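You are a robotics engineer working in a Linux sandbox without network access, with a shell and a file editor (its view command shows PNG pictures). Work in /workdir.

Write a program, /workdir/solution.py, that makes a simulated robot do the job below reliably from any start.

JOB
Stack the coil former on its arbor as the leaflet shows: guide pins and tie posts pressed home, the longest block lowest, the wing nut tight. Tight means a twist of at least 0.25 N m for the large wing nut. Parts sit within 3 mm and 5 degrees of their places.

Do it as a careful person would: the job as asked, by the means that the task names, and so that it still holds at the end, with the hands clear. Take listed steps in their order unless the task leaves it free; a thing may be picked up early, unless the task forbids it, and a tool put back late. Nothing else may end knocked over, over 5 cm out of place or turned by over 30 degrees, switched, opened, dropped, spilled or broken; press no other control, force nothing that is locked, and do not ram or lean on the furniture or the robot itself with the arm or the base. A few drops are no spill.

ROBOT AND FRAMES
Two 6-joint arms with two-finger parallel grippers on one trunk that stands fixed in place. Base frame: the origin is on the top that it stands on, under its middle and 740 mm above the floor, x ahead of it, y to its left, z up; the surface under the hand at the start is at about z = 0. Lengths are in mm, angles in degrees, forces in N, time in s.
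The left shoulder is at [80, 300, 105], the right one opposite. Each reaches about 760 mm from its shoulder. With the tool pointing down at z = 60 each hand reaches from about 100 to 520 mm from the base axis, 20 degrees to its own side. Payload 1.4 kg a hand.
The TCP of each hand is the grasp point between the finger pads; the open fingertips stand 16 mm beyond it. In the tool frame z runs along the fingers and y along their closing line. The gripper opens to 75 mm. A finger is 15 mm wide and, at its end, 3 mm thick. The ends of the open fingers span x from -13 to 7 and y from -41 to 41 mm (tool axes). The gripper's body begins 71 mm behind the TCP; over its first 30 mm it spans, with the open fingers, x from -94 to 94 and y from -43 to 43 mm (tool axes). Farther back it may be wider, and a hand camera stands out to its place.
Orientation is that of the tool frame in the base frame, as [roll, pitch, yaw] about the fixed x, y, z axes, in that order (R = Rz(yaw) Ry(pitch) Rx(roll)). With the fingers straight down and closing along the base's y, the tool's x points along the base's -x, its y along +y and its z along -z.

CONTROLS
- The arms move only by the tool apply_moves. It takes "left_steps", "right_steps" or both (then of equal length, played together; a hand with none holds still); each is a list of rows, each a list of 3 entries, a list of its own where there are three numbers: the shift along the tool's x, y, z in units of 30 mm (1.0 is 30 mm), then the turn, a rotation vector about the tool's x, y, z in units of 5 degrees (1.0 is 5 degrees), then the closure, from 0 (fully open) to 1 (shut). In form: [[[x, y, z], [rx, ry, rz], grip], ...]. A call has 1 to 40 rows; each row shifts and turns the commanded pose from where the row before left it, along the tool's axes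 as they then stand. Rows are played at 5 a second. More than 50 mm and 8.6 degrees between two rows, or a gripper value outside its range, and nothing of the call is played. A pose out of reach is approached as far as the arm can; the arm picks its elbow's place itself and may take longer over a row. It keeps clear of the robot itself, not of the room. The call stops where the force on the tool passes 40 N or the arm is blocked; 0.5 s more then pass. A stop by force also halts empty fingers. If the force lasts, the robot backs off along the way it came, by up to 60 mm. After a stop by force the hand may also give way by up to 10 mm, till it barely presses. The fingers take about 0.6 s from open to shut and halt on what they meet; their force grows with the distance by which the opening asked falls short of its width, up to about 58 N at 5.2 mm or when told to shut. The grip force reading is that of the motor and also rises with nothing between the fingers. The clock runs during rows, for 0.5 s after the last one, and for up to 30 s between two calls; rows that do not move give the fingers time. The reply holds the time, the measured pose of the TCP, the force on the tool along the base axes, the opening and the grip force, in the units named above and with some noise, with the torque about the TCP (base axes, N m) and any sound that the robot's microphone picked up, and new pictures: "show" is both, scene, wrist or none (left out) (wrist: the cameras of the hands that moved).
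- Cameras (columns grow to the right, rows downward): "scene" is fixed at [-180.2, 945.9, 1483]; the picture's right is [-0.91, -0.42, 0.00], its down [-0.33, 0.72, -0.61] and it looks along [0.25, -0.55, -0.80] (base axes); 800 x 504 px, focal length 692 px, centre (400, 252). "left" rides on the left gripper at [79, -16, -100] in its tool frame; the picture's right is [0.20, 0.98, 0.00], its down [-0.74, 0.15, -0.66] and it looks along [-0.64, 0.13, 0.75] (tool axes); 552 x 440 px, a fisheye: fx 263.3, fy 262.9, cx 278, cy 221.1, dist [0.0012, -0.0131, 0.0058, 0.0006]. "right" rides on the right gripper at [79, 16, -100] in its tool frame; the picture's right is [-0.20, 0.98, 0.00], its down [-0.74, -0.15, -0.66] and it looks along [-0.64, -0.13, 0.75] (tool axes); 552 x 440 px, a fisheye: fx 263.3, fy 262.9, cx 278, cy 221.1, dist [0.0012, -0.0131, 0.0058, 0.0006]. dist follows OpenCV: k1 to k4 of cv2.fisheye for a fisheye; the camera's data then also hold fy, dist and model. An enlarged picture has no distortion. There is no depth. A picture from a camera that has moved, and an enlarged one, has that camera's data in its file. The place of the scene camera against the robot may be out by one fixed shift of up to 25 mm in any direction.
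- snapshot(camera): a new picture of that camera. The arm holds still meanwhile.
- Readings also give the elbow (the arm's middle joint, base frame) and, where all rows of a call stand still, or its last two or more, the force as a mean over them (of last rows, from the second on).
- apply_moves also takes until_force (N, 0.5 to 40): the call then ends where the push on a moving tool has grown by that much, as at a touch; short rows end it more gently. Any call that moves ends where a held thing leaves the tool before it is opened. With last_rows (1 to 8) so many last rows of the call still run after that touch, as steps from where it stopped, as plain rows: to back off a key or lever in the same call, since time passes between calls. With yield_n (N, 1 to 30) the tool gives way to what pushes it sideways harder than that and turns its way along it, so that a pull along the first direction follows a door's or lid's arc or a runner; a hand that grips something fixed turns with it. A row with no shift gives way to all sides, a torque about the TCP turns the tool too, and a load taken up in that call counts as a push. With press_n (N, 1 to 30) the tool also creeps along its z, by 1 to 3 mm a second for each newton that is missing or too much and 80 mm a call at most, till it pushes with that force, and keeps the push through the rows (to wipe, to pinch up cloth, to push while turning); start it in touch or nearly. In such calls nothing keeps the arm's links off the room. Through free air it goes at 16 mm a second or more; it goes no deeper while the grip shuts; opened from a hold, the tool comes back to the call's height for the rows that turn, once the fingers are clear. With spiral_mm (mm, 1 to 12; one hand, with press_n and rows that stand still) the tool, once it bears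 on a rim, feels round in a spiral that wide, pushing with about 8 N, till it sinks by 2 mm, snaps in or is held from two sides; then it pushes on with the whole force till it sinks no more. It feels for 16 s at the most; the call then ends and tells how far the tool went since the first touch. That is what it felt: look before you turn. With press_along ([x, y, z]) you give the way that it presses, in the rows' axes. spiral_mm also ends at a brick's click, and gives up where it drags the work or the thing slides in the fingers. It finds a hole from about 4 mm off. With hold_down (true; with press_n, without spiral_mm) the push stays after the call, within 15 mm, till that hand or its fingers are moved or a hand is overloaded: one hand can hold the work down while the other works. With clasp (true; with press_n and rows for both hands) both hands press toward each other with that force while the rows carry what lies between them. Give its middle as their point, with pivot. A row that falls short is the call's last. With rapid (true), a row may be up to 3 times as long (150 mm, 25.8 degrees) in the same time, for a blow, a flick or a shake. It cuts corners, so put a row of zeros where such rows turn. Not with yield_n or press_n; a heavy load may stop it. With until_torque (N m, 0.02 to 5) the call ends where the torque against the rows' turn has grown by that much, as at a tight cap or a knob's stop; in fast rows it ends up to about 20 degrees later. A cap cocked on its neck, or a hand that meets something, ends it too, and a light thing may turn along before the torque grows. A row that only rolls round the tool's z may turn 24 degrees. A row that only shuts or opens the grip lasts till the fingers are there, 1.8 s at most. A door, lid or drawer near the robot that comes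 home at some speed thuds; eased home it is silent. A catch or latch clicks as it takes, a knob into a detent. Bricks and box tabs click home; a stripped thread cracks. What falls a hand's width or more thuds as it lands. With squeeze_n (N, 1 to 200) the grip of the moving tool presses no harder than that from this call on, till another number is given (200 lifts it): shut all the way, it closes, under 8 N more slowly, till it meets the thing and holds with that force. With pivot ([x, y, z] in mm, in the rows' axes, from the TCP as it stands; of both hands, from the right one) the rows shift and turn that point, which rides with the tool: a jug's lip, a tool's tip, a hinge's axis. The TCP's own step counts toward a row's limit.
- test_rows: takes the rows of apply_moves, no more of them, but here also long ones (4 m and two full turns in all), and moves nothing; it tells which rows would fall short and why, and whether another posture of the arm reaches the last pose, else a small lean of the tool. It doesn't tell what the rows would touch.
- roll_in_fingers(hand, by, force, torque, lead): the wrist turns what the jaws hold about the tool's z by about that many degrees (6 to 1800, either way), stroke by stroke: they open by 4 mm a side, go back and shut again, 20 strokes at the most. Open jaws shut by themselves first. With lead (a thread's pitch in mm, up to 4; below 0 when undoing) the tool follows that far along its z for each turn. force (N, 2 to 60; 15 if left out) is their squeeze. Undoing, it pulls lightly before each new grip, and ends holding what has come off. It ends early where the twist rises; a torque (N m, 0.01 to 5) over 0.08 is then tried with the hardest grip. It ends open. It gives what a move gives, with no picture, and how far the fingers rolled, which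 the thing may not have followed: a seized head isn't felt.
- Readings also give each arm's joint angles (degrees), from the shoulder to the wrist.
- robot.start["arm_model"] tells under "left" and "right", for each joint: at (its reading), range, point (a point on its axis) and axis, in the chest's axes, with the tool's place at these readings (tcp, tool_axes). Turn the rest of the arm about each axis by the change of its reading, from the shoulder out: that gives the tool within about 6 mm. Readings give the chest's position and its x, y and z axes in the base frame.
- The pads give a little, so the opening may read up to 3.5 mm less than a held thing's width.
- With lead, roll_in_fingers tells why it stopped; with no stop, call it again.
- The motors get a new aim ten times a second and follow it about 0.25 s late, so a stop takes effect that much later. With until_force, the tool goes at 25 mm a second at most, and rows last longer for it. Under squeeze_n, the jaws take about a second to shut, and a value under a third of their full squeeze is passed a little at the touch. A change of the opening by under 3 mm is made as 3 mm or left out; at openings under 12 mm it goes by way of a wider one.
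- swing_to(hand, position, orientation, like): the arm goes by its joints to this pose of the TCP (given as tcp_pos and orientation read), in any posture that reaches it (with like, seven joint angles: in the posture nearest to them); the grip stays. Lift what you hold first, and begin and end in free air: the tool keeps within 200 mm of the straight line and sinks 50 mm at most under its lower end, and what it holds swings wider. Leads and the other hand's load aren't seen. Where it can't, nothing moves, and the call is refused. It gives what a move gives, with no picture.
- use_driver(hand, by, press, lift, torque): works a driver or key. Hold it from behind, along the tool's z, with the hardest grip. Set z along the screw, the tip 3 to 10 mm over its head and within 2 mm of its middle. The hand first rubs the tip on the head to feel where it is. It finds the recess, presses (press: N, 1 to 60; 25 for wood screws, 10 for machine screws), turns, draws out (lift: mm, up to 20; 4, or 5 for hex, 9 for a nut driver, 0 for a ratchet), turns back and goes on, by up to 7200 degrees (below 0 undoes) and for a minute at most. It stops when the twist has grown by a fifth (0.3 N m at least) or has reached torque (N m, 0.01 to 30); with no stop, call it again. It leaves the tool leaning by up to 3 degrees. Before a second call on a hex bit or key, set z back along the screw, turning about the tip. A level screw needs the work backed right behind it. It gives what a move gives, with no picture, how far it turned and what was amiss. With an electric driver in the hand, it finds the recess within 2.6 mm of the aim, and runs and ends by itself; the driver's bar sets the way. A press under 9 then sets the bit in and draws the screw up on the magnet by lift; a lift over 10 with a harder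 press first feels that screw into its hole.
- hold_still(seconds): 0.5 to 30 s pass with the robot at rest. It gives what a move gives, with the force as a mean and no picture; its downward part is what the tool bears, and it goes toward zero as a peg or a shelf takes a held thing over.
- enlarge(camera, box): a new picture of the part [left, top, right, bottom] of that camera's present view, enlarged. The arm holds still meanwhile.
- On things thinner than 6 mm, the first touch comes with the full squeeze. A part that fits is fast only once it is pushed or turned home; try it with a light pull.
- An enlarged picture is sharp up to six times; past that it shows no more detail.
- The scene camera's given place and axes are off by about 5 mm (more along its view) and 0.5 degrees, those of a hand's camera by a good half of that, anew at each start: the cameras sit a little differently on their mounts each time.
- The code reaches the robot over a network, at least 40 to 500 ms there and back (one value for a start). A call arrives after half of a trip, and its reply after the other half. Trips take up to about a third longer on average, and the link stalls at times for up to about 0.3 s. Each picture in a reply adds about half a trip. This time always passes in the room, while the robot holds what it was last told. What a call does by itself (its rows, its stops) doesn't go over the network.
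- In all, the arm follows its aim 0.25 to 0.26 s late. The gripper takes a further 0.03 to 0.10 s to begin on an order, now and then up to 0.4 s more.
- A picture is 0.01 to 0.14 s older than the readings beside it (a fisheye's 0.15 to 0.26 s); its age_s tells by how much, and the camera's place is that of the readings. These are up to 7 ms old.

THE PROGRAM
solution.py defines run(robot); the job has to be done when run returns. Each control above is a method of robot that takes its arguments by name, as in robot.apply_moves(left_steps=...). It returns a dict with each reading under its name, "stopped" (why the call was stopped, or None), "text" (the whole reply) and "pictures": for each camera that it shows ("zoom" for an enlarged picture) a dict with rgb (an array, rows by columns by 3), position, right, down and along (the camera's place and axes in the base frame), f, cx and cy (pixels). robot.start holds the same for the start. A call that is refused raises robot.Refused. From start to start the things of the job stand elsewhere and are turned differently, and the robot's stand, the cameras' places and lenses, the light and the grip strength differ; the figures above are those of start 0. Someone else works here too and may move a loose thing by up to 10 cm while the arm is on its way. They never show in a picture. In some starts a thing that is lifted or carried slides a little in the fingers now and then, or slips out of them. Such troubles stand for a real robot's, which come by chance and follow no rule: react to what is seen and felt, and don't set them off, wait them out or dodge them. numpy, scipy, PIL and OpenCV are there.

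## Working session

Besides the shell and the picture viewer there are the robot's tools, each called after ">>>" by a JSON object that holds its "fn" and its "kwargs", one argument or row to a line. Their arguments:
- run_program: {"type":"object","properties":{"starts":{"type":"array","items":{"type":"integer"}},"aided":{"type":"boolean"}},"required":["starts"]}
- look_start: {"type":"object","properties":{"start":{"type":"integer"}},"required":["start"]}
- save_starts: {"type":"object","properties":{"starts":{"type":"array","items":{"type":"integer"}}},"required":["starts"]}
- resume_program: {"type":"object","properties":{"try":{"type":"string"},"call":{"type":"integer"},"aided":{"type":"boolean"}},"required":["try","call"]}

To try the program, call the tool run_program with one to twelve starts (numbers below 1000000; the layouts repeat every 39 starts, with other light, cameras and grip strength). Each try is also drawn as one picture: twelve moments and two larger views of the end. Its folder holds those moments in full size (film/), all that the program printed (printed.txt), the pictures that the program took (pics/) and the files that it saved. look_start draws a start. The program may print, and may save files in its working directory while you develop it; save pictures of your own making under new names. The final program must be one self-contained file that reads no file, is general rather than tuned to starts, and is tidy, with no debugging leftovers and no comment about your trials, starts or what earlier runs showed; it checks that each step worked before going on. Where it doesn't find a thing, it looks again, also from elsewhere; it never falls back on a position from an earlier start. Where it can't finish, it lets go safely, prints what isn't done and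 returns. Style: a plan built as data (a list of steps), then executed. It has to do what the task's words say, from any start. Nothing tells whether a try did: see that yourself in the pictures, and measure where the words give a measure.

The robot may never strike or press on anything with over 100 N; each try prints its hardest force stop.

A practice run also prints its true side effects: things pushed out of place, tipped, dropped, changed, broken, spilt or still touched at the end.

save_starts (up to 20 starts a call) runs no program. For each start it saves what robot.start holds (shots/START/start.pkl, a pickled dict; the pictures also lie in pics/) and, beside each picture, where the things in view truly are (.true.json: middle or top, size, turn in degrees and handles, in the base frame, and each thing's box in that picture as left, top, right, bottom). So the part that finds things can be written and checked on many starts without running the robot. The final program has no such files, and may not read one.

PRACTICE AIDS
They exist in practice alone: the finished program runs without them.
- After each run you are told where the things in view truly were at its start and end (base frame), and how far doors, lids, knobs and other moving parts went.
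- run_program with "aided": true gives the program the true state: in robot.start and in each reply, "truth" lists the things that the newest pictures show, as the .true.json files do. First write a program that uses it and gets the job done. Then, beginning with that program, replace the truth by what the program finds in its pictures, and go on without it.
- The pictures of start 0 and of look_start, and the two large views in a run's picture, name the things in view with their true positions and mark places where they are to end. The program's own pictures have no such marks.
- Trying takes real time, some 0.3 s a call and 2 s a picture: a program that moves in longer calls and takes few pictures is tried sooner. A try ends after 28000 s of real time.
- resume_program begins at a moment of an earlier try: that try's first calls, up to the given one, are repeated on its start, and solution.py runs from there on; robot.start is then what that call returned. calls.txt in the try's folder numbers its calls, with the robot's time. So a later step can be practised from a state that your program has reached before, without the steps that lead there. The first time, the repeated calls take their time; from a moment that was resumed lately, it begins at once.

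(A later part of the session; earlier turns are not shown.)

```bash
cd /workdir && cat src/75_grasps.py
```

```text
# ----------------------------------------------------------------------------------------------- choosing grips

ABOVE = 40.0                            # a hand looks at a thing from so far above its grip
CRAMPED = 3.0                           # a way to lift a thing that rates lower has little room


@dataclass
class Step:
    """One part and its seat.  Heights are those of the part's foot above the arbor's base."""
    action: object
    kind: Kind
    x: float                            # along the base
    rim: float                          # where it first meets the arbor
    free: float                         # at or below which it may be let go
    home: float                         # where it ends
    slack: float                        # how much higher it may be seen and still count as there


@dataclass
class Grasp:
    rating: float
    hand: Hand = None
    thing: Thing = None
    grip: np.ndarray = None             # the tool in the thing's frame
    width: float = None                 # between the pads
    opening: float = None               # on the way there
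    sidestep: np.ndarray = (0, 0, 0)    # the tool's shift from the grip above, just before it gets down to the thing
    shove: np.ndarray = None            # the motion, where the thing is to be pushed and not lifted


@dataclass
class Placing:
    rating: float
    seat: np.ndarray = None             # the thing's pose at height zero
    low: float = None                   # how far down the hand can take it


def spins(kind):
    return turn(Z, np.arange(0, 360, kind.spin))


def most_upright(tools):
    """Which of these tool poses points down most, with the fingers most level."""
    return np.argmin(tools[:, Z, Z] + 2 * abs(tools[:, Z, Y]))


def ajar(kind, by):
    return min(kind.width + by, OPEN)


def picking_space(world, hand, thing, without=()):
    """The room for taking a thing up; what it lies on counts as the floor."""
    level = bottom(thing.kind, thing.pose)
    stands = thing.kind.long_axis == Z and thing.pose[Z, Z] > 0.9 or level > 25
    return world.room(hand, without, 0 if stands else min(level, 0.85 * level))


def plan_placing(space, arbor, step, grip):
    """How a hand with this grip best puts the part on the arbor."""
    seats = arbor @ shift(step.x) @ spins(step.kind)
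    opening = ajar(step.kind, 8)
    crosswise = -4 * abs((seats @ grip)[:, :3, Y] @ arbor[:3, Y]) * (step.kind is PIN)
    rating, n = space.best_way(seats @ grip, shift(z=np.linspace(step.free, step.rim + 10, 4)), opening, crosswise)
    if n is None:
        return Placing(rating)
    low = step.free
    for height in np.arange(step.home, step.free, 3)[::-1]:
        joints = space.hand.model.joints(shift(z=height) @ seats[n] @ grip)
        if leeway(joints) < 3 or space.clearance(joints, opening) < 4:
            break
        low = height
    return Placing(rating - 0.3 * (low - step.home), seats[n], low)


def plan_picking(space, thing, grip, rise):
    """How a hand best takes this grip on a thing that is then to rise by so much."""
    kind = thing.kind
    grips = spins(kind) @ grip
    tools = thing.pose @ grips
    fingers_open = gripper(round(ajar(kind, 14)))
    fits = np.array([fingers_open.distance(carry(inverse(each), kind.shape.cloud)).min() > 1.5 for each in grips])
    level = np.where(fits & (abs(tools[:, Z, Y]) < 0.3), -30 * abs(tools[:, Z, Y]), -np.inf)
    rating, n = space.best_way(tools, shift(z=np.linspace(0, rise, 4)), ajar(kind, 20), level)
    return Grasp(rating) if n is None else Grasp(rating, space.hand, thing, grips[n], kind.width, ajar(kind, 18))


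def plan_moving(world, thing, entries=((18, 0), (26, 0), (10, 0))):
    """How a lying thing is best lifted just to be moved; for that the fingers may be askew, or come in at a slant.

    Each entry tells by how much the fingers are wider than the thing, and how far beside it they come down.
    """
    half, skew, roll, lean = grid((0, 180), range(-30, 31, 15), range(-20, 21, 10), range(-45, 61, 15))
    whim = np.random.default_rng(world.setbacks).uniform(0, 3 * world.setbacks, len(half))
    bonus = whim - (abs(skew) + abs(roll)) / 2 - abs(lean) / 10
    best = Grasp(-np.inf)
    for hand in world.hands:
        space = picking_space(world, hand, thing)
        for (point, quarter, width), (spare, aside) in itertools.product(thing.kind.chords, entries):
            if quarter and aside:
                continue
            centre, opening = carry(thing.pose, point), min(width + spare, OPEN)
            frame = shift(*centre) @ turn(Z, yaw_of(thing.pose, thing.kind.long_axis) + quarter) @ shift(y=aside)
            pinches = {each: (pinch(each, min(4, centre[Z] - space.floor + 0.5)), pinch(each, 2.5)) for each in set(lean)}
            tools = (frame @ turn(Z, half + skew) @ turn(X, roll)
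                     @ [pinches[each][int(rolled != 0)] for each, rolled in zip(lean, roll)])
            rating, n = space.best_way(tools, shift(z=np.linspace(0, ABOVE, 4)), opening, bonus, best.rating)
            if n is not None:
                best = Grasp(rating, hand, thing, inverse(thing.pose) @ tools[n], width, opening,
                             -aside * frame[:3, Y] @ tools[n, :3, :3])
    return best


def shoves(world, thing):
    """The ways to push a lying thing, as (merit, where the fingertips begin, how they move).

    A flat thing is drawn along by its top; a round one would roll from under that, and is pushed from behind.
    """
    kind, cloud = thing.kind, carry(thing.pose, thing.kind.shape.cloud)
    others = np.vstack([surface(world.bodies([thing])), FEET, MAST])
    inward = unit(where(world.arbor.pose) - thing.middle)
    for angle in range(0, 360, 20):
        way = turn(Z, yaw_of(thing.pose, kind.long_axis) + angle)[:3, X]
        if kind.is_flat:
            spot, move, merit = (*thing.middle[:2], cloud[:, Z].max()), 45 * way, 14 * way @ inward
        else:
            behind = thing.middle + way * (((cloud - thing.middle) @ way).min() - 16)
            spot, move = (*behind[:2], cloud[:, Z].min() + 2), 70 * way
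            merit = 8 * min(cdist(spot + np.outer(np.linspace(0, 1, 8), move), others).min(), 10)
        yield merit + cdist(cloud[::3] + move, others).min(), spot, move


def plan_shoving(world, thing):
    """How a lying thing is best pushed into the open with the shut fingertips."""
    _, spot, move = max(shoves(world, thing), key=lambda shove: shove[0])
    heading, lean, roll = grid(range(0, 360, 15), range(-30, 46, 15), (-15, 0, 15))
    tools = shift(*spot) @ turn(Z, heading) @ turn(X, roll) @ [pinch(each, 1) for each in lean]
    whim = np.random.default_rng(world.setbacks).uniform(0, 3 * world.setbacks, len(tools))
    moves = np.array([shift(*share * move[:2], rise) for share in (0, 0.5, 1) for rise in (0, ABOVE)])
    best = Grasp(-np.inf)
    for hand in world.hands:
        space = picking_space(world, hand, thing, [thing])
        rating, n = space.best_way(tools, moves, 0, whim - abs(roll) / 5 - abs(lean) / 10, best.rating)
        if n is not None:
            best = Grasp(rating, hand, thing, inverse(thing.pose) @ tools[n], 0, 20, shove=shift(*move))
    return best


def plan_freeing(world, thing):
    """How a lying thing is best got out of where it is; close by the socket, a finger slides down along its wall."""
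    best = plan_moving(world, thing)
    gap = SOCKET.shape.distance(carry(inverse(world.arbor.pose) @ thing.pose, thing.kind.shape.cloud)).min()
    if best.rating < CRAMPED and gap < 8:
        guided = plan_moving(world, thing, ((10, 12), (10, -12)))
        best = guided if guided.rating > best.rating + 6 else best
    if best.hand is None or best.rating < -10 and thing.kind.is_flat and bottom(thing.kind, thing.pose) < 10:
        best = max(best, plan_shoving(world, thing), key=lambda way: way.rating)
    return best


def plan_regrasp(world, hand, step):
    """A free place on the table where this hand can lay its load, so that it can be taken with a better grip."""
    kind = hand.held.kind
    rests = np.vstack([rest @ (turn(Z, (0, 180)) if kind is NUT else spins(kind)) for rest in kind.rests])
    tilt = resting(kind.shape, rests[most_upright(rests @ inverse(hand.hold))])
    corners = hand.shape.corners
    tilt = shift(z=max(0, *(6 * (corners[:, Z] < 0) - carry(tilt @ inverse(hand.hold), corners)[:, Z]))) @ tilt
    x, y, yaw = grid(np.arange(120, 521, 40), np.arange(-480, 481, 40), np.arange(0, 360, 30))
    spots = shift(x, y) @ turn(Z, yaw) @ tilt
    here = world.room(hand)
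    points = surface(world.bodies())
    gaps = cdist(where(spots[::12])[:, :2], points[points[:, Z] < 60][::3, :2]).min(1).repeat(12) - kind.shape.radius
    spots = spots[(gaps > 15) & (y > world.bench[0, Y] + 120)]
    rises = shift(z=np.linspace(0, ABOVE, 3))
    room = leeway(hand.model.joints(rises[:, None] @ spots @ inverse(hand.hold))).min(0)
    bonus = np.where(room > 5, np.minimum(room, 15) - norm(where(spots) - where(world.arbor.pose)) / 100, -np.inf)
    spaces = {taker: world.room(taker) for taker in world.hands}
    ends = [(plan_placing(spaces[taker], world.arbor.pose, step, grip).rating, taker, grip)
            for taker in world.hands for grip in kind.grips]
    for rating, taker, grip in sorted(ends, key=lambda end: -end[0]):
        grips = spins(kind) @ grip
        grip = grips[most_upright(tilt @ grips)]
        for _ in range(8 if np.isfinite(rating) else 0):
            rating, n = spaces[taker].best_way(spots @ grip, rises, ajar(kind, 20), bonus)
            if n is None:
                break
            if here.best_way(spots[[n]] @ inverse(hand.hold), rises, min(hand.opening + 16, OPEN))[1] is not None:
                return spots[n]
            bonus[n] = -np.inf
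    raise Setback(f"there is no place to take the {kind.name} anew")
```

```bash
cd /workdir && cat src/80_handling.py
```

```text
# ---------------------------------------------------------------------------------------------------- handling

IN_HAND = (2, 0.7, 2, 1, 4, 1)          # how far a held thing may be from where it was, in the tool frame
POOR = -15.0                            # a grip that rates lower is worth a detour


class Handler(World):
    """Takes parts up and brings them to the arbor."""

    def spare(self, kind):
        """The things of this kind that are known and not yet in place."""
        return [thing for thing in self.all(kind) if thing.pose is not None and not thing.placed]

    def holder(self):
        return next((hand for hand in self.hands if hand.held), None)

    def depth(self, step, pose):
        """How far past the step's rim a part at this pose has gone onto the arbor; zero if it is elsewhere."""
        x, y, z = where(inverse(self.arbor.pose @ shift(step.x)) @ pose)
        return max(step.rim - z, 0.0) if math.hypot(x, y) < 8 and z > step.home - 8 else 0.0

    @contextlib.contextmanager
    def foreseeing(self, steps):
        """Plan as if these steps were done."""
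        parts = [Thing(step.kind, self.arbor.pose @ shift(step.x, 0, step.home), True) for step in steps]
        self.things += parts
        try:
            yield
        finally:
            self.things = [thing for thing in self.things if thing not in parts]

    def choose(self, step):
        """The best grip on a part for this step, of those that also suit the arbor."""
        things = [thing for thing in self.spare(step.kind) if self.depth(step, thing.pose)] or self.spare(step.kind)
        whim = np.random.default_rng(self.setbacks)
        options = []
        for hand in self.hands:
            space = self.room(hand, things)
            options += [(plan_placing(space, self.arbor.pose, step, grip).rating - norm(where(grip)[:2]) / 3
                         + whim.uniform(0, 3 * self.setbacks), hand, grip) for grip in step.kind.grips]
        spaces = {(hand, thing): picking_space(self, hand, thing, [thing]) for hand in self.hands for thing in things}
        best = Grasp(-np.inf)
        for rating, hand, grip in sorted(options, key=lambda option: -option[0]):
            for thing in things if rating + 15 > best.rating else ():
                grasp = plan_picking(spaces[hand, thing], thing, grip, max(ABOVE, self.depth(step, thing.pose) + 10))
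                grasp.rating += rating - norm(thing.middle - arm_base(hand.side)) / 40
                best = max(best, grasp, key=lambda grasp: grasp.rating)
        return best

    def look_again(self, hand, thing):
        """Bring a loose thing's pose up to date from close by; it is lost if it should show and doesn't."""
        view, blockers = self.closeup(hand, thing.middle, 170), self.blockers(thing)
        if thing.kind is PIN and thing.pose[Z, Z] > 0.9:
            found = self.locate_pin(thing.pose, view, blockers, 9)
        else:
            found = self.locate(thing.kind, thing.pose, view, blockers, 0.48)
        if not found and view.expect(thing.kind.shape, thing.pose, blockers)[3] < 0.6:
            return
        if not found:
            self.mislay(thing)
            raise Setback(f"the {thing.kind.name} is no longer where it was")
        thing.pose = found.pose

    def mislay(self, thing):
        """Forget where a thing is; with a pin that stood in its block, also the block and the other pin."""
        block = self.all(PIN_BLOCK)[0]
        self.last_seen = thing.middle
        if thing.kind is PIN and block.pose is not None and norm(where(thing.pose) - where(block.pose)) < 32:
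            for each in (block, *self.spare(PIN)):
                each.pose = None
        thing.pose = None

    def hover(self, grasp):
        """Look at the thing from above its grip; returns the tool's pose for the grip."""
        if grasp.hand is None:
            raise Setback("the part does not lie where it can be gripped")
        hand, thing, kind = grasp.hand, grasp.thing, grasp.thing.kind
        self.park(hand.partner)
        planned = thing.pose @ grasp.grip
        self.go(hand, hand.model.joints(shift(z=ABOVE) @ planned), grasp.opening)
        self.look_again(hand, thing)
        tools = thing.pose @ spins(kind) @ grasp.grip
        tool = tools[np.argmin(abs(tools - planned)[:, :3, :3].sum((1, 2)))]
        if strides(np.array([planned, tool]))[0] > 40 or norm(where(tool) - where(planned)) > 10:
            raise Setback(f"the {kind.name} lies otherwise than it did")
        return tool

    def shove(self, grasp):
        """Push a thing along the table with the shut fingertips."""
        hand, thing, tool = grasp.hand, grasp.thing, self.hover(grasp)
        hand.prepare_grip(0)
        hand.line(shift(z=20) @ tool, tool, pace=GENTLE, free=False)
        push = deflection(hand.joints, hand.side, (0, 0, -5 * thing.kind.is_flat), where(tool))
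        if (hand.pose - tool)[Z, 3] < 8:
            thing.pose, tool = grasp.shove @ [thing.pose, tool]
            hand.line(tool, pace=GENTLE, free=False, strain=push)
        hand.line(shift(z=ABOVE) @ tool, free=False)
        hand.grip(grasp.opening)
        self.look_again(hand, thing)

    def seize(self, grasp):
        """Go down to the thing and shut the fingers on it."""
        hand, thing, lane = grasp.hand, grasp.thing, self.hover(grasp)
        tool = lane @ shift(*grasp.sidestep)
        hand.line(*shift(z=(20, 15, 15)) @ [lane, lane, tool], tool, pace=GENTLE, free=not any(grasp.sidestep))
        if norm(where(hand.pose) - where(tool)) > 1.8:
            hand.line(tool)
        hand.grip(0)
        if not thing.kind.width - 4.5 < hand.opening < (grasp.width + grasp.opening) / 2:
            hand.prepare_grip(grasp.opening)
            hand.line(shift(z=ABOVE) @ tool)
            self.mislay(thing)
            raise Setback(f"the fingers did not close well on the {thing.kind.name}")
        hand.held, hand.hold, hand.snapped = thing, inverse(tool) @ thing.pose, False
        return hand

    def slide(self, hand, start, rise):
        """Move the load straight up or down from a pose, in stages so that the arm is not wound up if it catches;
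        returns whether it got there."""
        for stage in np.linspace(0, rise, math.ceil(abs(rise) / 22) + 1)[1:]:
            tool = shift(z=stage) @ start @ inverse(hand.hold)
            for _ in range(3):
                hand.line(tool, pace=GENTLE, free=False, rest=0)
                self.check_grip(hand)
                if (tool - hand.pose)[Z, 3] * np.sign(rise) < 7:
                    break
                hand.relax()
                hand.line(shift(z=-28 * np.sign(rise)) @ tool, pace=GENTLE, free=False, rest=0)
            else:
                return False
        return True

    def lift(self, hand, step):
        """Raise the load off the table, or off the arbor, and see how it sits in the fingers."""
        depth = self.depth(step, hand.load)
        if depth and not self.slide(hand, hand.load, depth + 10):
            self.let_go(hand)
            raise Setback(f"the {step.kind.name} sticks on the arbor")
        if bottom(step.kind, hand.load) < 35:
            hand.line(shift(z=ABOVE) @ hand.pose)
        self.sight_load(hand)

    def check_grip(self, hand):
        if hand.has_dropped:
            raise Setback(f"the {hand.held.kind.name} slipped out of the fingers")

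    def true_view(self, hand, point, span, frame):
        """An enlarged view whose pose is corrected by the arbor: first with all that is on it, then by itself."""
        view, arbor = self.closeup(hand, point, span), self.arbor.pose
        placed = [thing for thing in self.things if thing.placed and thing.kind is not NUT]
        slack, depths = 3.5, (0, -9, 9)
        view.doubt = np.diag(np.repeat((slack, 0.4), 3) ** 2)
        for parts, tilt in ((placed, 0.01), ([], 0.4)):
            shape = assembled(*((part.kind, *where(inverse(arbor) @ part.pose)[::2].round()) for part in parts))
            blockers, spread = self.blockers(self.arbor, *parts), np.repeat((slack, tilt), 3)
            guesses = align(shape, shift(*np.outer(view.pose[:3, Z], depths)) @ arbor, 2.7 * slack, [view], blockers)
            found = best_of(fit(shape, arbor, frame, spread, [view], blockers, guess=guess) for guess in guesses)
            if found.support > 0.4:
                correction, slack, depths = arbor @ inverse(found.pose), 0.8, (0,)
                view.pose = correction @ view.pose
                view.doubt = inverse(found.rows.T @ found.rows + np.diag(1 / spread ** 2)) + 0.3 ** 2 * np.eye(6)
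                hand.model.offset = hand.model.offset + where(correction @ frame - frame)
        return view

    def sight_load(self, hand, watched=False):
        """See how the thing sits in the fingers; with the other hand watching, against the arbor."""
        self.check_grip(hand)
        kind = hand.held.kind
        middle = carry(hand.load, kind.shape.middle)
        views = ([self.true_view(each, middle, 150, hand.pose) for each in self.hands] if watched
                 else [self.closeup(hand, middle, 150)])
        fits = []
        for slack, enough in ((1, 0.6), (3, 0.4)):
            tilts = np.arange(-4 * slack, 4 * slack + 1) * 70 / kind.shape.radius
            rolls = np.arange(1 - slack, slack) * 10 if kind is NUT else (0,)
            depths = (0,) if watched or kind is NUT else np.arange(1 - slack, slack, 2) * 3
            guesses = [shift(*views[0].pose[:3, Z] * depth) @ hand.pose @ turn(Y, tilt) @ hand.hold @ turn(Z, roll)
                       for tilt in tilts[abs(tilts) < 12 * slack] for roll in rolls for depth in depths]
            spread = np.multiply(IN_HAND, [slack, 1, slack, len(rolls), slack, len(rolls)])
            fits.append(join(kind.shape, hand.load, hand.pose, spread, views, guesses, 3 * slack, self.blockers(hand.held)))
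            found = best_of(fits)
            if found.support > enough:
                hand.hold = inverse(hand.pose) @ found.pose
                return
        raise Setback(f"the {kind.name} does not show well in the fingers")

    def withdraw(self, hand, distance=55.0):
        """Take the open fingers away from what they are round: upward or backward, whichever has more room."""
        space, ways = Space(self, hand, floor=0), []
        for share in np.linspace(0, 1, 5):
            way = unit((1 - share) * np.array([0, 0, 1.0]) - share * hand.pose[:3, Z])
            path = hand.model.joints(shift(*np.outer(way, np.linspace(0, distance, 8)[1:])) @ hand.pose)
            path = path[np.minimum.accumulate(leeway(path)) > 1]
            gaps = np.array([space.clearance(joints, hand.opening) for joints in path])
            ways.append((np.where(gaps < 2, 20 * (gaps - 2), 5 + gaps.clip(max=10)).sum(), path))
        hand.follow([hand.joints, *max(ways, key=lambda way: way[0])[1]], SLOW)

    def let_go(self, hand):
        thing = hand.held
        thing.pose, hand.held = hand.load, None
        hand.prepare_grip(min(hand.opening + 14, OPEN))
        return thing

    def put_down(self, hand, pose):
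        thing, tool = hand.held, pose @ inverse(hand.hold)
        self.park(hand.partner)
        self.go(hand, hand.model.joints(shift(z=ABOVE) @ tool))
        self.check_grip(hand)
        hand.line(shift(z=-2) @ tool, pace=GENTLE, free=False)
        self.let_go(hand).pose = shift(z=-bottom(thing.kind, pose)) @ pose
        hand.line(shift(z=ABOVE) @ tool)
        self.look_again(hand, thing)

    def move_out(self, grasp, step, earlier=()):
        """Lay a part where it can be gripped well for its step, also once the earlier steps are done."""
        if grasp.shove is not None:
            return self.shove(grasp)
        hand = self.seize(grasp)
        hand.line(shift(z=ABOVE) @ hand.pose)
        self.check_grip(hand)
        with self.foreseeing(earlier):
            pose = plan_regrasp(self, hand, step)
        self.put_down(hand, pose)

    def move_in_time(self, step, earlier):
        """Move the step's parts away from the arbor if the earlier steps would leave little room to grip them."""
        if self.holder():
            self.put_down(self.holder(), plan_regrasp(self, self.holder(), step))
        if self.lost(step.kind):
            raise Setback(f"the {step.kind.name} is not found")
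        for thing in self.spare(step.kind):
            if norm(thing.middle - where(self.arbor.pose)) < 220:
                with self.foreseeing(earlier):
                    later = plan_moving(self, thing).rating
                now = plan_freeing(self, thing) if later < CRAMPED else Grasp(later)
                if now.rating > later + 2:
                    self.move_out(now, step, earlier)

    def make_room(self, step, grasp):
        """Move a part for this step into the open if that is much easier than this grasp; returns whether it was."""
        lying = [thing for thing in self.spare(step.kind) if thing.middle[Z] < 40]
        rough = max((plan_freeing(self, thing) for thing in lying), key=lambda way: way.rating, default=grasp)
        if rough.rating > grasp.rating + 25:
            self.move_out(rough, step)
            return True
        if grasp.hand is None and lying:
            self.mislay(lying[0])
            raise Setback(f"no {step.kind.name} lies within reach")
        return False

    def fetch(self, step):
        """Get the step's part into a hand that can seat it; returns the hand and how."""
        for _ in range(5):
            hand = self.holder()
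            if hand is None:
                grasp = self.choose(step)
                if grasp.rating < POOR and self.make_room(step, grasp):
                    continue
                hand = self.seize(grasp)
            self.lift(hand, step)
            placing = plan_placing(self.room(hand), self.arbor.pose, step, inverse(hand.hold))
            if placing.seat is not None:
                return hand, placing
            self.put_down(hand, plan_regrasp(self, hand, step))
        raise Setback(f"the {step.kind.name} was not got into a good grip")

    def watch(self, hand, target, postures):
        """Put the other hand's camera where it sees the target from another side than this hand's does.

        This hand is going to take the postures, the first of them while it is watched.
        """
        watcher = hand.partner
        tool = hand.model.tool(postures[0])
        own = unit(target - where(tool @ hand.model.lens()))
        blockers = self.bodies() + [(hand.shape, shift(z=rise) @ tool, 3) for rise in (-3, 15)]
        space = Space(self, watcher, others=[hand.joints, *postures])
        steep = (30, 48, 14)[self.setbacks % 3]
        self.go(watcher, space.vantage(target, (180, 215, 250, 300), lambda joints, sight: (
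            abs(steepness(sight) - steep) + 50 * abs(sight @ own) + 0.05 * norm(joints - watcher.joints)), blockers), OPEN)
```

```bash
cd /workdir && cat src/85_steps.py src/90_plan.py; cat tmp/g5.py; cat tmp/cut2.py; cat dev/build.sh
```

```text
# -------------------------------------------------------------------------------------------- seating the parts

HOLE_DEPTH = 10.0
PIN_TOPS = 108 - HOLE_DEPTH
THREAD = 99.0                           # the height at which the thread takes the nut
TIGHT = 0.55                            # N m: well over what is asked, as the arm's friction is in the reading
STALL = 0.3
STROKE = 97.0                           # as far as a hand can swing round the nut
PITCH = 1.5


def height(hand, seat):
    """How far the hand's load is above its seat."""
    return (inverse(seat) @ hand.load)[Z, 3]


def off_centre(hand, seat):
    return norm(where(inverse(seat) @ hand.load)[:2])


def holding_at(hand, seat, heights):
    """The tool's poses that have the load so far above its seat."""
    return shift(z=heights) @ seat @ inverse(hand.hold)


def dip(hand, seat, rim, depth, sway):
    """Lift the load clear of a rim and lower it so far past it.  The wrist sways first, which frees sticking joints."""
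    tools = holding_at(hand, seat, rim + np.array([10, 3, -depth]))
    axis = joint_axes(links(hand.joints, hand.side), hand.side)[4] @ tools[0, :3, :3]
    hand.line(tools[0] @ twist([0, 0, 0, *sway * axis]), *tools[1:], pace=GENTLE, free=False, rest=1)


def rub(hand, seat, radius):
    """Slide the load round in a narrowing spiral under a light push, so that it drops past what it has caught on."""
    share, level = np.linspace(0, 1, 57), height(hand, seat)
    reach, angle = radius * np.minimum(7 * share, 1.1 * (1 - share)), 7 * math.pi * share
    tools = shift(reach * np.cos(angle), reach * np.sin(angle)) @ holding_at(hand, seat, level - 1)
    strain = deflection(hand.joints, hand.side, (0, 0, -3), carry(seat, (0, 0, level)))
    hand.follow(hand.model.joints(tools), radius / 2.5, free=False, strain=strain, rest=0)
    hand.push(holding_at(hand, seat, height(hand, seat)), (0, 0, 0), where(seat))


def swing(hand, axis, tool, angles, pace, rest=0, **options):
    """Take the hand round an axis from one angle to another, which count from this pose of the tool."""
    path = hand.model.joints(about(axis, np.linspace(*angles, 10)[1:]) @ tool)
    hand.follow(path, pace, free=False, rest=rest, rapid=pace > TRAVEL, **options)


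def stroke(hand, axis, tool, start, briskly, enough):
    """Grip the nut at the start angle and turn it toward zero; where it stalls, go on bit by bit up to enough torque.

    Returns the angle and the torque reached, and whether the fingers kept a proper hold.
    """
    if start < STROKE - 8:
        swing(hand, axis, tool, (STROKE, start), TRAVEL)
    hand.prepare_grip(0)
    try:
        swing(hand, axis, tool, (start, 0), BRISK if briskly else 14, until_torque=STALL)
        end, trials = 0, 0
    except Setback:
        end, trials = yaw_of(hand.pose @ inverse(tool)), 3
    while end > -17 and abs(hand.torque[Z]) < enough and (trials > 0 or abs(hand.torque[Z]) > 0.6 * STALL):
        end, trials = end - np.clip((enough + 0.15 - abs(hand.torque[Z])) / STIFFNESS[-1] / RAD, 1.5, 3), trials - 1
        with contextlib.suppress(Setback):
            hand.follow([hand.model.joints(about(axis, end) @ tool)], free=False, rest=0)
    torque, has_held = abs(hand.torque[Z]), hand.opening > 15
    with contextlib.suppress(Setback):
        hand.relax()
    hand.prepare_grip(OPEN)
    return end, torque, has_held


class Builder(Handler):
    """Seats the parts on the arbor."""

    def present(self, step):
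        """Fetch the step's part and hold it over its seat, in sight of both cameras."""
        hand, placing = self.fetch(step)
        seat = placing.seat
        above = hand.model.joints(holding_at(hand, seat, step.rim + np.array([25, 18, 10])))
        self.park(hand.partner)
        self.go(hand, above[np.argmax(np.minimum(leeway(above), 3))])
        self.check_grip(hand)
        way_down = hand.model.joints(holding_at(hand, seat, np.linspace(step.rim, placing.low, 4)))
        self.watch(hand, carry(seat, (0, 0, step.rim + 5)), way_down)
        self.sight_load(hand, watched=True)
        return hand, placing

    def enter_hole(self, hand, seat):
        """Lower a pin or a post into the mouth of its hole; where it catches, rub it in, or lift it and aim anew."""
        def is_seen_inside():
            self.sight_load(hand, watched=True)
            return height(hand, seat) < -1.5 and off_centre(hand, seat) < 1.3

        for attempt in range(6):
            dip(hand, seat, 0, 5, 3 * (-1) ** attempt)
            if hand.snapped or is_seen_inside():
                return
            level = height(hand, seat)
            if off_centre(hand, seat) < 2 or attempt % 2:
                rub(hand, seat, 3)
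                if hand.snapped or height(hand, seat) < level - 4.5 or is_seen_inside():
                    return
        raise Setback(f"the {hand.held.kind.name} does not go into its hole")

    def pass_rim(self, hand, seat, rim):
        """Lower the load over the end of the shaft, or of the pins, which may lean; where it catches, aim anew."""
        whim = np.random.default_rng(self.setbacks)
        for attempt in range(10):
            if rim == SHAFT:
                dip(hand, seat @ shift(*whim.normal(0, 0.1 * attempt, 2)), rim, 11, 3 * (-1) ** attempt)
            else:
                dip(hand, seat @ turn(Z, attempt // 2 * 2.2 * (-1) ** attempt), rim, 11, 0)
            self.check_grip(hand)
            if height(hand, seat) > rim - 6 and attempt % 4 == 3:
                rub(hand, seat, 3)
            if height(hand, seat) < rim - 6:
                return
            if attempt % 2 == 0:
                dip(hand, seat, rim, -2.5, 0)
                self.sight_load(hand, watched=True)
        raise Setback(f"the {hand.held.kind.name} does not go on")

    def sight_seated(self, thing, seat, heights, hands, enough=0.4):
        """See how high, and how far turned, a part sits on the arbor; returns the height."""
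        kind, shape = thing.kind, thing.kind.shape
        target = carry(seat, shape.middle + (0, 0, np.mean(heights)))
        views = [self.true_view(hand, target, 130 + np.ptp(heights), shift(*target)) for hand in hands]
        guesses = []
        for level in heights:
            turns_freely = kind is NUT or abs(level - PIN_TOPS) < 2
            guesses += [shift(z=level) @ seat @ turn(Z, by)
                        for by in (np.arange(-90, 90, 250 / shape.radius) if turns_freely else (0,))]
        found = join(shape, shift(z=np.mean(heights)) @ seat, shift(*target), (0.7, 0.7, 5 + np.ptp(heights), 2, 2, 200),
                     views, guesses, 2, self.blockers(thing))
        if found.support < enough:
            raise Setback(f"the {kind.name} does not show on the arbor")
        thing.pose = found.pose
        return (inverse(seat) @ found.pose)[Z, 3]

    def is_home(self, thing, seat, step, start, enough=0.4):
        """Whether a part that was let go at the height start now sits where it should."""
        heights = np.arange(step.home - 2, max(start, step.home) + 3, 2.5)
        thing.placed = self.sight_seated(thing, seat, heights, self.hands, enough) < step.home + step.slack
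        if thing.placed and thing.kind is not NUT:
            thing.pose = shift(z=step.home) @ seat
        return thing.placed

    def leave(self, hand, step, seat):
        """Let the load go; unless it has snapped home, see that it has sunk to its place."""
        thing, start = hand.held, height(hand, seat)
        self.let_go(hand).pose = shift(z=step.home) @ seat
        thing.placed = hand.snapped
        self.withdraw(hand)
        if not thing.placed and not self.is_home(thing, seat, step, start):
            raise Setback(f"the {step.kind.name} sits too high")

    def press_in(self, step):
        """Set a pin or a post in its hole, and press harder and harder till it is heard to snap home."""
        hand = self.holder()
        if not hand and any(self.depth(step, thing.pose) > 1 for thing in self.spare(step.kind)):
            hand = self.seize(self.choose(step))
        elif not (hand and hand.snapped):
            hand, placing = self.present(step)
            self.enter_hole(hand, placing.seat)
        seat = shift(*carry(self.arbor.pose, (step.x, 0, 0))) @ turn(Z, yaw_of(hand.load))
        pressed = holding_at(hand, seat, step.home)
        for force in (9, 18, 26, 34):
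            if not hand.snapped:
                hand.push(pressed, (0, 0, -force), where(seat))
        hand.push(pressed, (0, 0, 0), where(seat))
        if not hand.snapped:
            raise Setback(f"the {step.kind.name} does not snap in")
        self.leave(hand, step, seat)

    def stack(self, step):
        """Thread a part over the shaft, and over the guide pins if it goes so low, and lower it to its place."""
        hand, placing = self.present(step)
        for rim in (SHAFT, PIN_TOPS):
            if rim > step.home:
                self.pass_rim(hand, placing.seat, rim)
        level = height(hand, placing.seat)
        if level > placing.low + 3:
            self.slide(hand, shift(z=level) @ placing.seat, placing.low + 1 - level)
        self.leave(hand, step, placing.seat)

    def inspect_seat(self, thing, step):
        """Look from two sides whether a part is on the step's seat; it is lost if it doesn't show there."""
        seat = self.arbor.pose @ shift(step.x)
        target = carry(seat, (0, 0, step.home + 2 * step.kind.shape.middle[Z] + 2))
        thing.pose, self.last_seen = None, target
        for hand in self.hands:
            self.park(hand)
        for hand in self.hands:
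            with contextlib.suppress(Setback):
                self.go(hand, Space(self, hand).vantage(target, (220, 260, 300), lambda joints, sight: (
                    abs(steepness(sight) - 25 - 5 * self.setbacks) + 0.05 * norm(joints - REST)), self.bodies()), OPEN)
        with contextlib.suppress(Setback):
            self.is_home(thing, seat, step, step.rim, enough=0.5)

    def free(self, hand):
        """Get an empty hand away from whatever it is round or next to."""
        if hand.closure == 1:
            hand.prepare_grip(min(hand.opening + 14, OPEN))
        if Space(self, hand, floor=0).clearance(hand.joints, hand.opening) < 8:
            self.withdraw(hand)

    def recover(self, step):
        """After a setback: ease the arms, get the empty hands clear, and find out where the step's parts are."""
        for hand in self.hands:
            hand.relax()
            if hand.has_dropped:
                self.mislay(self.let_go(hand))
            if not hand.held:
                self.free(hand)
        hand = self.holder()
        if hand:
            if self.setbacks % (6 if step.kind is PIN else 3) == 0 and not self.depth(step, hand.load):
                self.put_down(hand, plan_regrasp(self, hand, step))
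            return
        doubtful = [thing for thing in self.spare(step.kind) if self.depth(step, thing.pose)]
        if self.last_seen is not None and norm((self.last_seen - carry(self.arbor.pose, (step.x, 0, 0)))[:2]) < 30:
            doubtful += self.lost(step.kind)
        if doubtful:
            self.inspect_seat(doubtful[0], step)
        if self.lost(step.kind):
            self.find_lost()

    def plan_turning(self, nut, step):
        """The hand that turns the nut, and its pose at the end of a stroke for a nut at height zero."""
        axis = self.arbor.pose
        headings, leans = grid(np.arange(0, 360, 10), np.arange(10, 56, 5))
        tools = shift(*where(axis)) @ shift(z=20) @ turn(Z, headings) @ [pinch(lean, 5) for lean in leans]
        moves = np.vstack([about(axis, *grid(np.linspace(-20, STROKE + 3, 4), (step.home, THREAD + 2))),
                           about(axis, [STROKE / 2], THREAD + 25)])
        bonus = np.random.default_rng(self.setbacks).uniform(0, 3 * self.setbacks, len(leans)) - abs(leans - 20) / 2
        ways = {hand: self.room(hand, [nut]).best_way(tools, moves, OPEN, bonus) for hand in self.hands}
        hand = max(ways, key=lambda hand: ways[hand][0])
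        if ways[hand][1] is None:
            raise Setback("no hand has room to turn the nut")
        return hand, tools[ways[hand][1]]

    def screw_down(self, step):
        """Turn the nut tight in strokes of about a quarter turn, gripping its neck and its wings' tips by turns."""
        nut, axis = self.all(NUT)[0], self.arbor.pose
        hand, tool = self.plan_turning(nut, step)
        level, stalls, unseen = min((inverse(axis) @ nut.pose)[Z, 3], THREAD), 0, math.inf
        self.park(hand.partner)
        self.go(hand, hand.model.joints(about(axis, STROKE / 2, level + 25) @ tool), OPEN)
        self.true_view(hand, nut.middle, 150, nut.pose)
        hand.line(about(axis, STROKE / 2, level) @ tool)
        end = STROKE / 2
        for _ in range(40):
            start, briskly = STROKE, level > step.home + 0.9 and not stalls
            must_look = unseen >= 3 or not briskly
            swing(hand, axis, shift(z=level) @ tool, (end, STROKE), BRISK if briskly else TRAVEL, rest=2 * must_look)
            if must_look:
                level += 0.3 * np.clip(self.sight_seated(nut, axis, level + np.array([-2, 0, 2]), [hand]) - level, -3, 3)
                start, unseen = min((yaw_of(nut.pose) - yaw_of(tool, Y) - 25) % 90 + 25, STROKE), 0
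            enough = TIGHT - 0.05 * stalls
            end, torque, has_held = stroke(hand, axis, shift(z=level) @ tool, start, briskly, enough)
            level -= PITCH * (start - end) / 360
            unseen += 1 if end == 0 and has_held else math.inf
            if torque >= enough and level < step.home + step.slack:
                return self.withdraw(hand)
            stalls += torque > STALL
            if stalls > 3:
                break
        raise Setback("the nut does not get tight on the stack")

    def retire(self, step):
        """Lay down whatever is still held for this step, and take both hands clear."""
        with contextlib.suppress(Setback):
            if self.holder() and not self.depth(step, self.holder().load):
                self.put_down(self.holder(), plan_regrasp(self, self.holder(), step))
        for hand in self.hands:
            with contextlib.suppress(Setback):
                if hand.held:
                    self.let_go(hand)
                self.free(hand)
                self.park(hand)
# -------------------------------------------------------------------------------------------------------- plan

ATTEMPTS = 12                           # at one step


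def pressed(kind, x):
    return Step(Builder.press_in, kind, x, rim=0, free=-HOLE_DEPTH, home=-HOLE_DEPTH, slack=-math.inf)


def stacked(kind, home):
    return Step(Builder.stack, kind, 0, rim=SHAFT, free=max(home, 70), home=home, slack=2.5)


ASSEMBLY = [
    pressed(PIN, -20), pressed(PIN, 20),
    stacked(PLATE, 0), stacked(RED, 5),
    stacked(PLATE, 17), stacked(YELLOW, 22),
    stacked(PLATE, 34), stacked(GREEN, 39),
    stacked(PLATE, 51), stacked(BLUE, 56),
    stacked(PLATE, 68), stacked(WHITE, 73),
    stacked(PLATE, 85),
    pressed(POST, -70), pressed(POST, 70),
    Step(Builder.stack, NUT, 0, rim=SHAFT, free=109, home=THREAD, slack=8),
    Step(Builder.screw_down, NUT, 0, rim=THREAD, free=90, home=90, slack=2.5),
]
CLEARING = [replace(step, action=functools.partial(Builder.move_in_time, earlier=ASSEMBLY[2:n]))
            for n, step in enumerate(ASSEMBLY[:-1]) if step.kind not in (PIN, PLATE)]
PLAN = ASSEMBLY[:2] + CLEARING + ASSEMBLY[2:]


def carry_out(builder, step):
    """Do one step, trying again in other ways after a setback."""
    placed = lambda: sum(thing.placed for thing in builder.things)
    before = placed()
    for builder.setbacks in range(ATTEMPTS):
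        try:
            if builder.setbacks:
                builder.recover(step)
            if placed() == before:
                step.action(builder, step)
            return
        except (Setback, ValueError, cv2.error) as setback:
            print(f"Setback: {setback}.")
    raise Setback(f"the {step.kind.name} was given up")


def run(robot):
    builder, todo = Builder(robot), list(PLAN)
    try:
        builder.get_ready()
        while todo:
            carry_out(builder, todo[0])
            todo.pop(0)
        print("The coil former is stacked and its nut is tight.")
    except Setback as setback:
        left = [f"{step.action.__name__} {step.kind.name}" for step in ASSEMBLY if any(step is each for each in todo)]
        print(f"Stopped: {setback}. Not done: {', '.join(left)}.")
    builder.retire((todo or PLAN)[0])
exec(open('/workdir/dev/top.py').read().split("if __name__")[0])
for run in sys.argv[2:]:
    W=replay_from(run,'c' if os.path.exists(f'/workdir/runs/{run}/state_c.pkl') else 2)[1]
    for h in W.hands: h.joints=W.rest(h)
    t=min(W.spare(POST),key=lambda t:norm(t.middle-where(W.arbor.pose)))
    t0=time.process_time();g=plan_freeing(W,t);print(run,round(g.rating,1),round(time.process_time()-t0),'s',t.middle,g.width,g.opening,np.round(g.sidestep),g.shove is not None)
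    ex=[]
    if g.hand:
        T=t.pose@g.grip;S=picking_space(W,g.hand,t,[t]);print('  ',g.hand.name,'z',T[:3,2],'y',T[:3,1],'at',carry(g.grip@shift(*g.sidestep),(1.5,0,14)))
        for P in (T,T@shift(*g.sidestep)):
            q=g.hand.model.joints(P);print('  ',leeway(q).round(1),round(S.clearance(q,g.opening),1),[(th.kind.name,round(d,1)) for th in W.things+[Thing(SOCKET,W.arbor.pose)] if th.pose is not None and (d:=gripper(round(g.opening),g.hand.side).distance(carry(inverse(P)@th.pose,th.kind.shape.cloud)).min())<9])
        ex=[(gripper(round(g.opening),g.hand.side),T,None)]
    IM.append(top(W,ex))
sheet(IM,sys.argv[1],2,800)

WALL_LIMIT=1800
PLAN=ASSEMBLY[:2]+CLEARING+ASSEMBLY[13:]
#!/bin/bash
# build.sh [extra dev files...]  -> solution.py with the harness ; build.sh final -> clean
cd /workdir
if [ "$1" = final ]; then cat src/[0-9]*.py > solution.py; else cat src/[0-9]*.py "$@" dev/harness.py > solution.py; fi
python3 -m py_compile solution.py && wc -l solution.py
```

```bash
cd /workdir && cat src/60_space.py
```

```text
# ---------------------------------------------------------------------------------------------- room to move in

MARGIN = 16.0                           # kept from everything while travelling
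REST = np.array([0, -35, 105, 75, 90, 0.0])             # joint angles of an arm that is drawn in
MAST = where(shift(-15, 0, np.arange(30, 800, 40)))
STANDS = box((60,), (-300, 300), (20, 60))
FEET = box((30, 90), np.outer((1, -1), np.arange(205, 400, 38)).ravel(), (0,))


class Space:
    """What one hand has to keep clear of, with the other arm as it stands or at each of the given joint angles."""

    def __init__(self, world, hand, without=(), others=None, floor=None):
        self.hand, self.bench = hand, world.bench
        self.floor = world.floor if floor is None else floor
        other = hand.partner
        others = np.atleast_2d(other.joints if others is None else others)
        carried = np.vstack([other.shape.cloud] + ([carry(other.hold, other.held.kind.shape.cloud)] if other.held else []))
        points = np.vstack([surface(world.bodies(without))] + [carry(tool, carried) for tool in other.model.tool(others)])
        self.points = points[points[:, Z] > (floor or 0) + 4]
        self.tall = points[points[:, Z] > 28][::3]
        self.balls = np.vstack([*arm_balls(others, other.side), MAST])
        self.other_as_read = np.vstack([carry(tool, gripper(OPEN, other.side).cloud[::6]) for tool in forward(others, other.side)])

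    def clearance(self, joints, opening, load=None):
        """The smallest gap round the arm at these joint angles; a load is (shape, pose in the tool frame)."""
        hand = self.hand
        tool = hand.model.tool(joints)
        shape = gripper(round(opening), hand.side)
        corners = carry(tool, shape.corners)
        arm = arm_balls(joints, hand.side)
        body, arm = np.vstack([self.balls, STANDS, arm[:8]]), arm[4:]
        heights = corners[:, Z] - self.floor
        gaps = [np.where(shape.corners[:, Z] > 0, 8 + 3 * heights, heights - 2).min(),     # fingertips may graze
                arm[:, Z].min() - ARM_RADIUS - self.floor, self.bench[1, X] - corners[:, X].max(),
                min(corners[:, Y].min(), arm[:, Y].min() - ARM_RADIUS) - self.bench[0, Y],
                cdist(arm, self.tall).min(initial=999) - ARM_RADIUS, cdist(arm, self.balls).min() - 2 * ARM_RADIUS - 10]
        for piece, pose in [(shape, tool)] + ([(load[0], tool @ load[1])] if load else []):
            back = inverse(pose)
            near = self.points[norm(self.points - carry(pose, piece.middle)) < piece.radius + 30]
            gaps += [piece.distance(carry(back, near)).min(initial=99), piece.distance(carry(back, body)).min() - 45]
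        if load:
            gaps.append(carry(tool @ load[1], load[0].corners)[:, Z].min())
        return min(*gaps, self.allowance(joints, shape, body))

    def allowance(self, joints, shape, body):
        """The gap to where the robot, going by its readings, may itself stop a gripper of this shape.

        It often allows less, so the gap falls off slowly below 8 mm.
        """
        back = inverse(forward(joints, self.hand.side))
        gap = min(shape.distance(carry(back, np.vstack([body, FEET]))).min() - 55,
                  gripper(OPEN, self.hand.side).distance(carry(back, self.other_as_read)).min() - 32)
        return min([8 + max(gap, gap / 3)] + [3 * abs(joints - posture).max() - 12 for posture in self.hand.barred])

    def route(self, goal):
        """Joint angles to go through on the way to the goal: the shortest free way over lifted and random postures."""
        hand = self.hand
        random = np.random.default_rng(0)
        ends = np.array([hand.joints, goal])
        tools = hand.model.tool(ends)
        lifts = [ends + [0, shoulder, elbow, 0, 0, 0] for shoulder, elbow in ((-5, 0), (-8, -5), (-20, 5), (-20, -15), (-35, 5))]
        lifts += [hand.model.joints(lifted) for by in (30, 70) for lifted in (shift(z=by) @ tools, tools @ shift(z=-by))]
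        for margin, count in ((MARGIN, 60), (0.7 * MARGIN, 150), (0.4 * MARGIN, 300)):
            scattered = (hand.joints + random.uniform(-0.2, 1.2, (count, 6)).clip(0, 1) * (goal - hand.joints)
                         + random.normal([0, -18, -5, 0, 0, 0], [15, 12, 15, 15, 10, 15], (count, 6)))
            nodes = np.vstack([*lifts, REST, scattered])
            way = self.shortest_way(np.vstack([ends, nodes[leeway(nodes) > 3]]), margin, random)
            if way is not None:
                return way
        raise Setback(f"the {hand.name} arm finds no free way")

    def shortest_way(self, nodes, margin, random):
        """From the first of these postures to the second; near those two, the gap may be as small as it is there."""
        hand = self.hand
        load = hand.held and (hand.held.kind.shape, hand.hold)
        ends = [(where(forward(end, hand.side)), self.clearance(end, hand.opening, load)) for end in nodes[:2]]

        def is_free(joints):
            tip = where(forward(joints, hand.side))
            need = min([margin] + [gap - 1 + margin / 80 * norm(tip - place) for place, gap in ends])
            return self.clearance(joints, hand.opening, load) >= need

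        def is_open(a, b):
            count = math.ceil(strides(forward(np.linspace(a, b, 5), hand.side)).sum() / margin)
            return all(is_free(a + (b - a) * part) for part in random.permutation(np.linspace(0, 1, count + 1)))

        lengths, checked = cdist(nodes, nodes) + 10, set()
        while True:
            distance, after = dijkstra(lengths, indices=1, return_predecessors=True)
            if np.isinf(distance[0]):
                return None
            way = [0]
            while way[-1] != 1:
                way.append(after[way[-1]])
            for a, b in zip(way, way[1:]):
                if (a, b) not in checked and not is_open(nodes[a], nodes[b]):
                    blocked = slice(None) if b > 1 and not is_free(nodes[b]) else a
                    lengths[blocked, b] = lengths[b, blocked] = np.inf
                    break
                checked.add((a, b))
            else:
                return nodes[way[1:]]

    def vantage(self, target, distances, cost, blockers=()):
        """Joint angles from which the camera has the target in view, if possible past the blockers.

        cost(joints, sight) rates the candidates; sight is the direction from the camera to the target.
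        """
        hand = self.hand
        heading, lean, roll, aside, distance = grid(np.arange(0, 360, 15), np.arange(-30, 91, 10), (-25, 0, 25),
                                                    (-15, 0, 15), distances)
        tools, lens = tool_pose(heading, lean, roll), hand.model.lens()
        sight = (tools @ lens @ turn(Y, aside) @ turn(X, 22))[:, :3, Z]
        eyes = target - distance[:, None] * sight
        tools = shift(*(eyes - where(tools @ lens)).T) @ tools
        joints = hand.model.joints(tools)
        lowest = (tools[:, Z, :3] @ gripper(OPEN, hand.side).corners.T).min(1) + tools[:, Z, 3]
        possible = np.flatnonzero((leeway(joints) > 5) & (lowest > self.floor + MARGIN))
        costs = (cost(joints, sight) + abs(aside) / 5)[possible]
        for shape, pose, grow in blockers:
            back = inverse(pose)
            costs += 100 * shape.hides(carry(back, target), carry(back, eyes[possible]), grow)
        for n in possible[np.argsort(costs)][:2500]:
            if self.clearance(joints[n], OPEN) > MARGIN + 4:
                return joints[n]
        raise Setback(f"the {hand.name} arm finds no place to look from")

    def best_way(self, tools, moves, opening, bonus=0.0, to_beat=-np.inf):
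        """Of these tool poses, the one with the most room after each of the moves; as (rating, index or None)."""
        joints = self.hand.model.joints(moves[:, None] @ tools)
        room = leeway(joints).min(0)
        ratings = np.where(room > 3, np.minimum(room, 15) + bonus, -np.inf)
        best = (to_beat, None)
        for n in np.argsort(-ratings):
            if ratings[n] <= best[0]:
                break
            gap = 8.0
            for posture in joints[:, n]:
                gap = min(gap, self.clearance(posture, opening)) if gap >= 2 else gap
            if gap >= 2 and ratings[n] + 3 * (gap - 8) > best[0]:
                best = (ratings[n] + 3 * (gap - 8), n)
        return best
```

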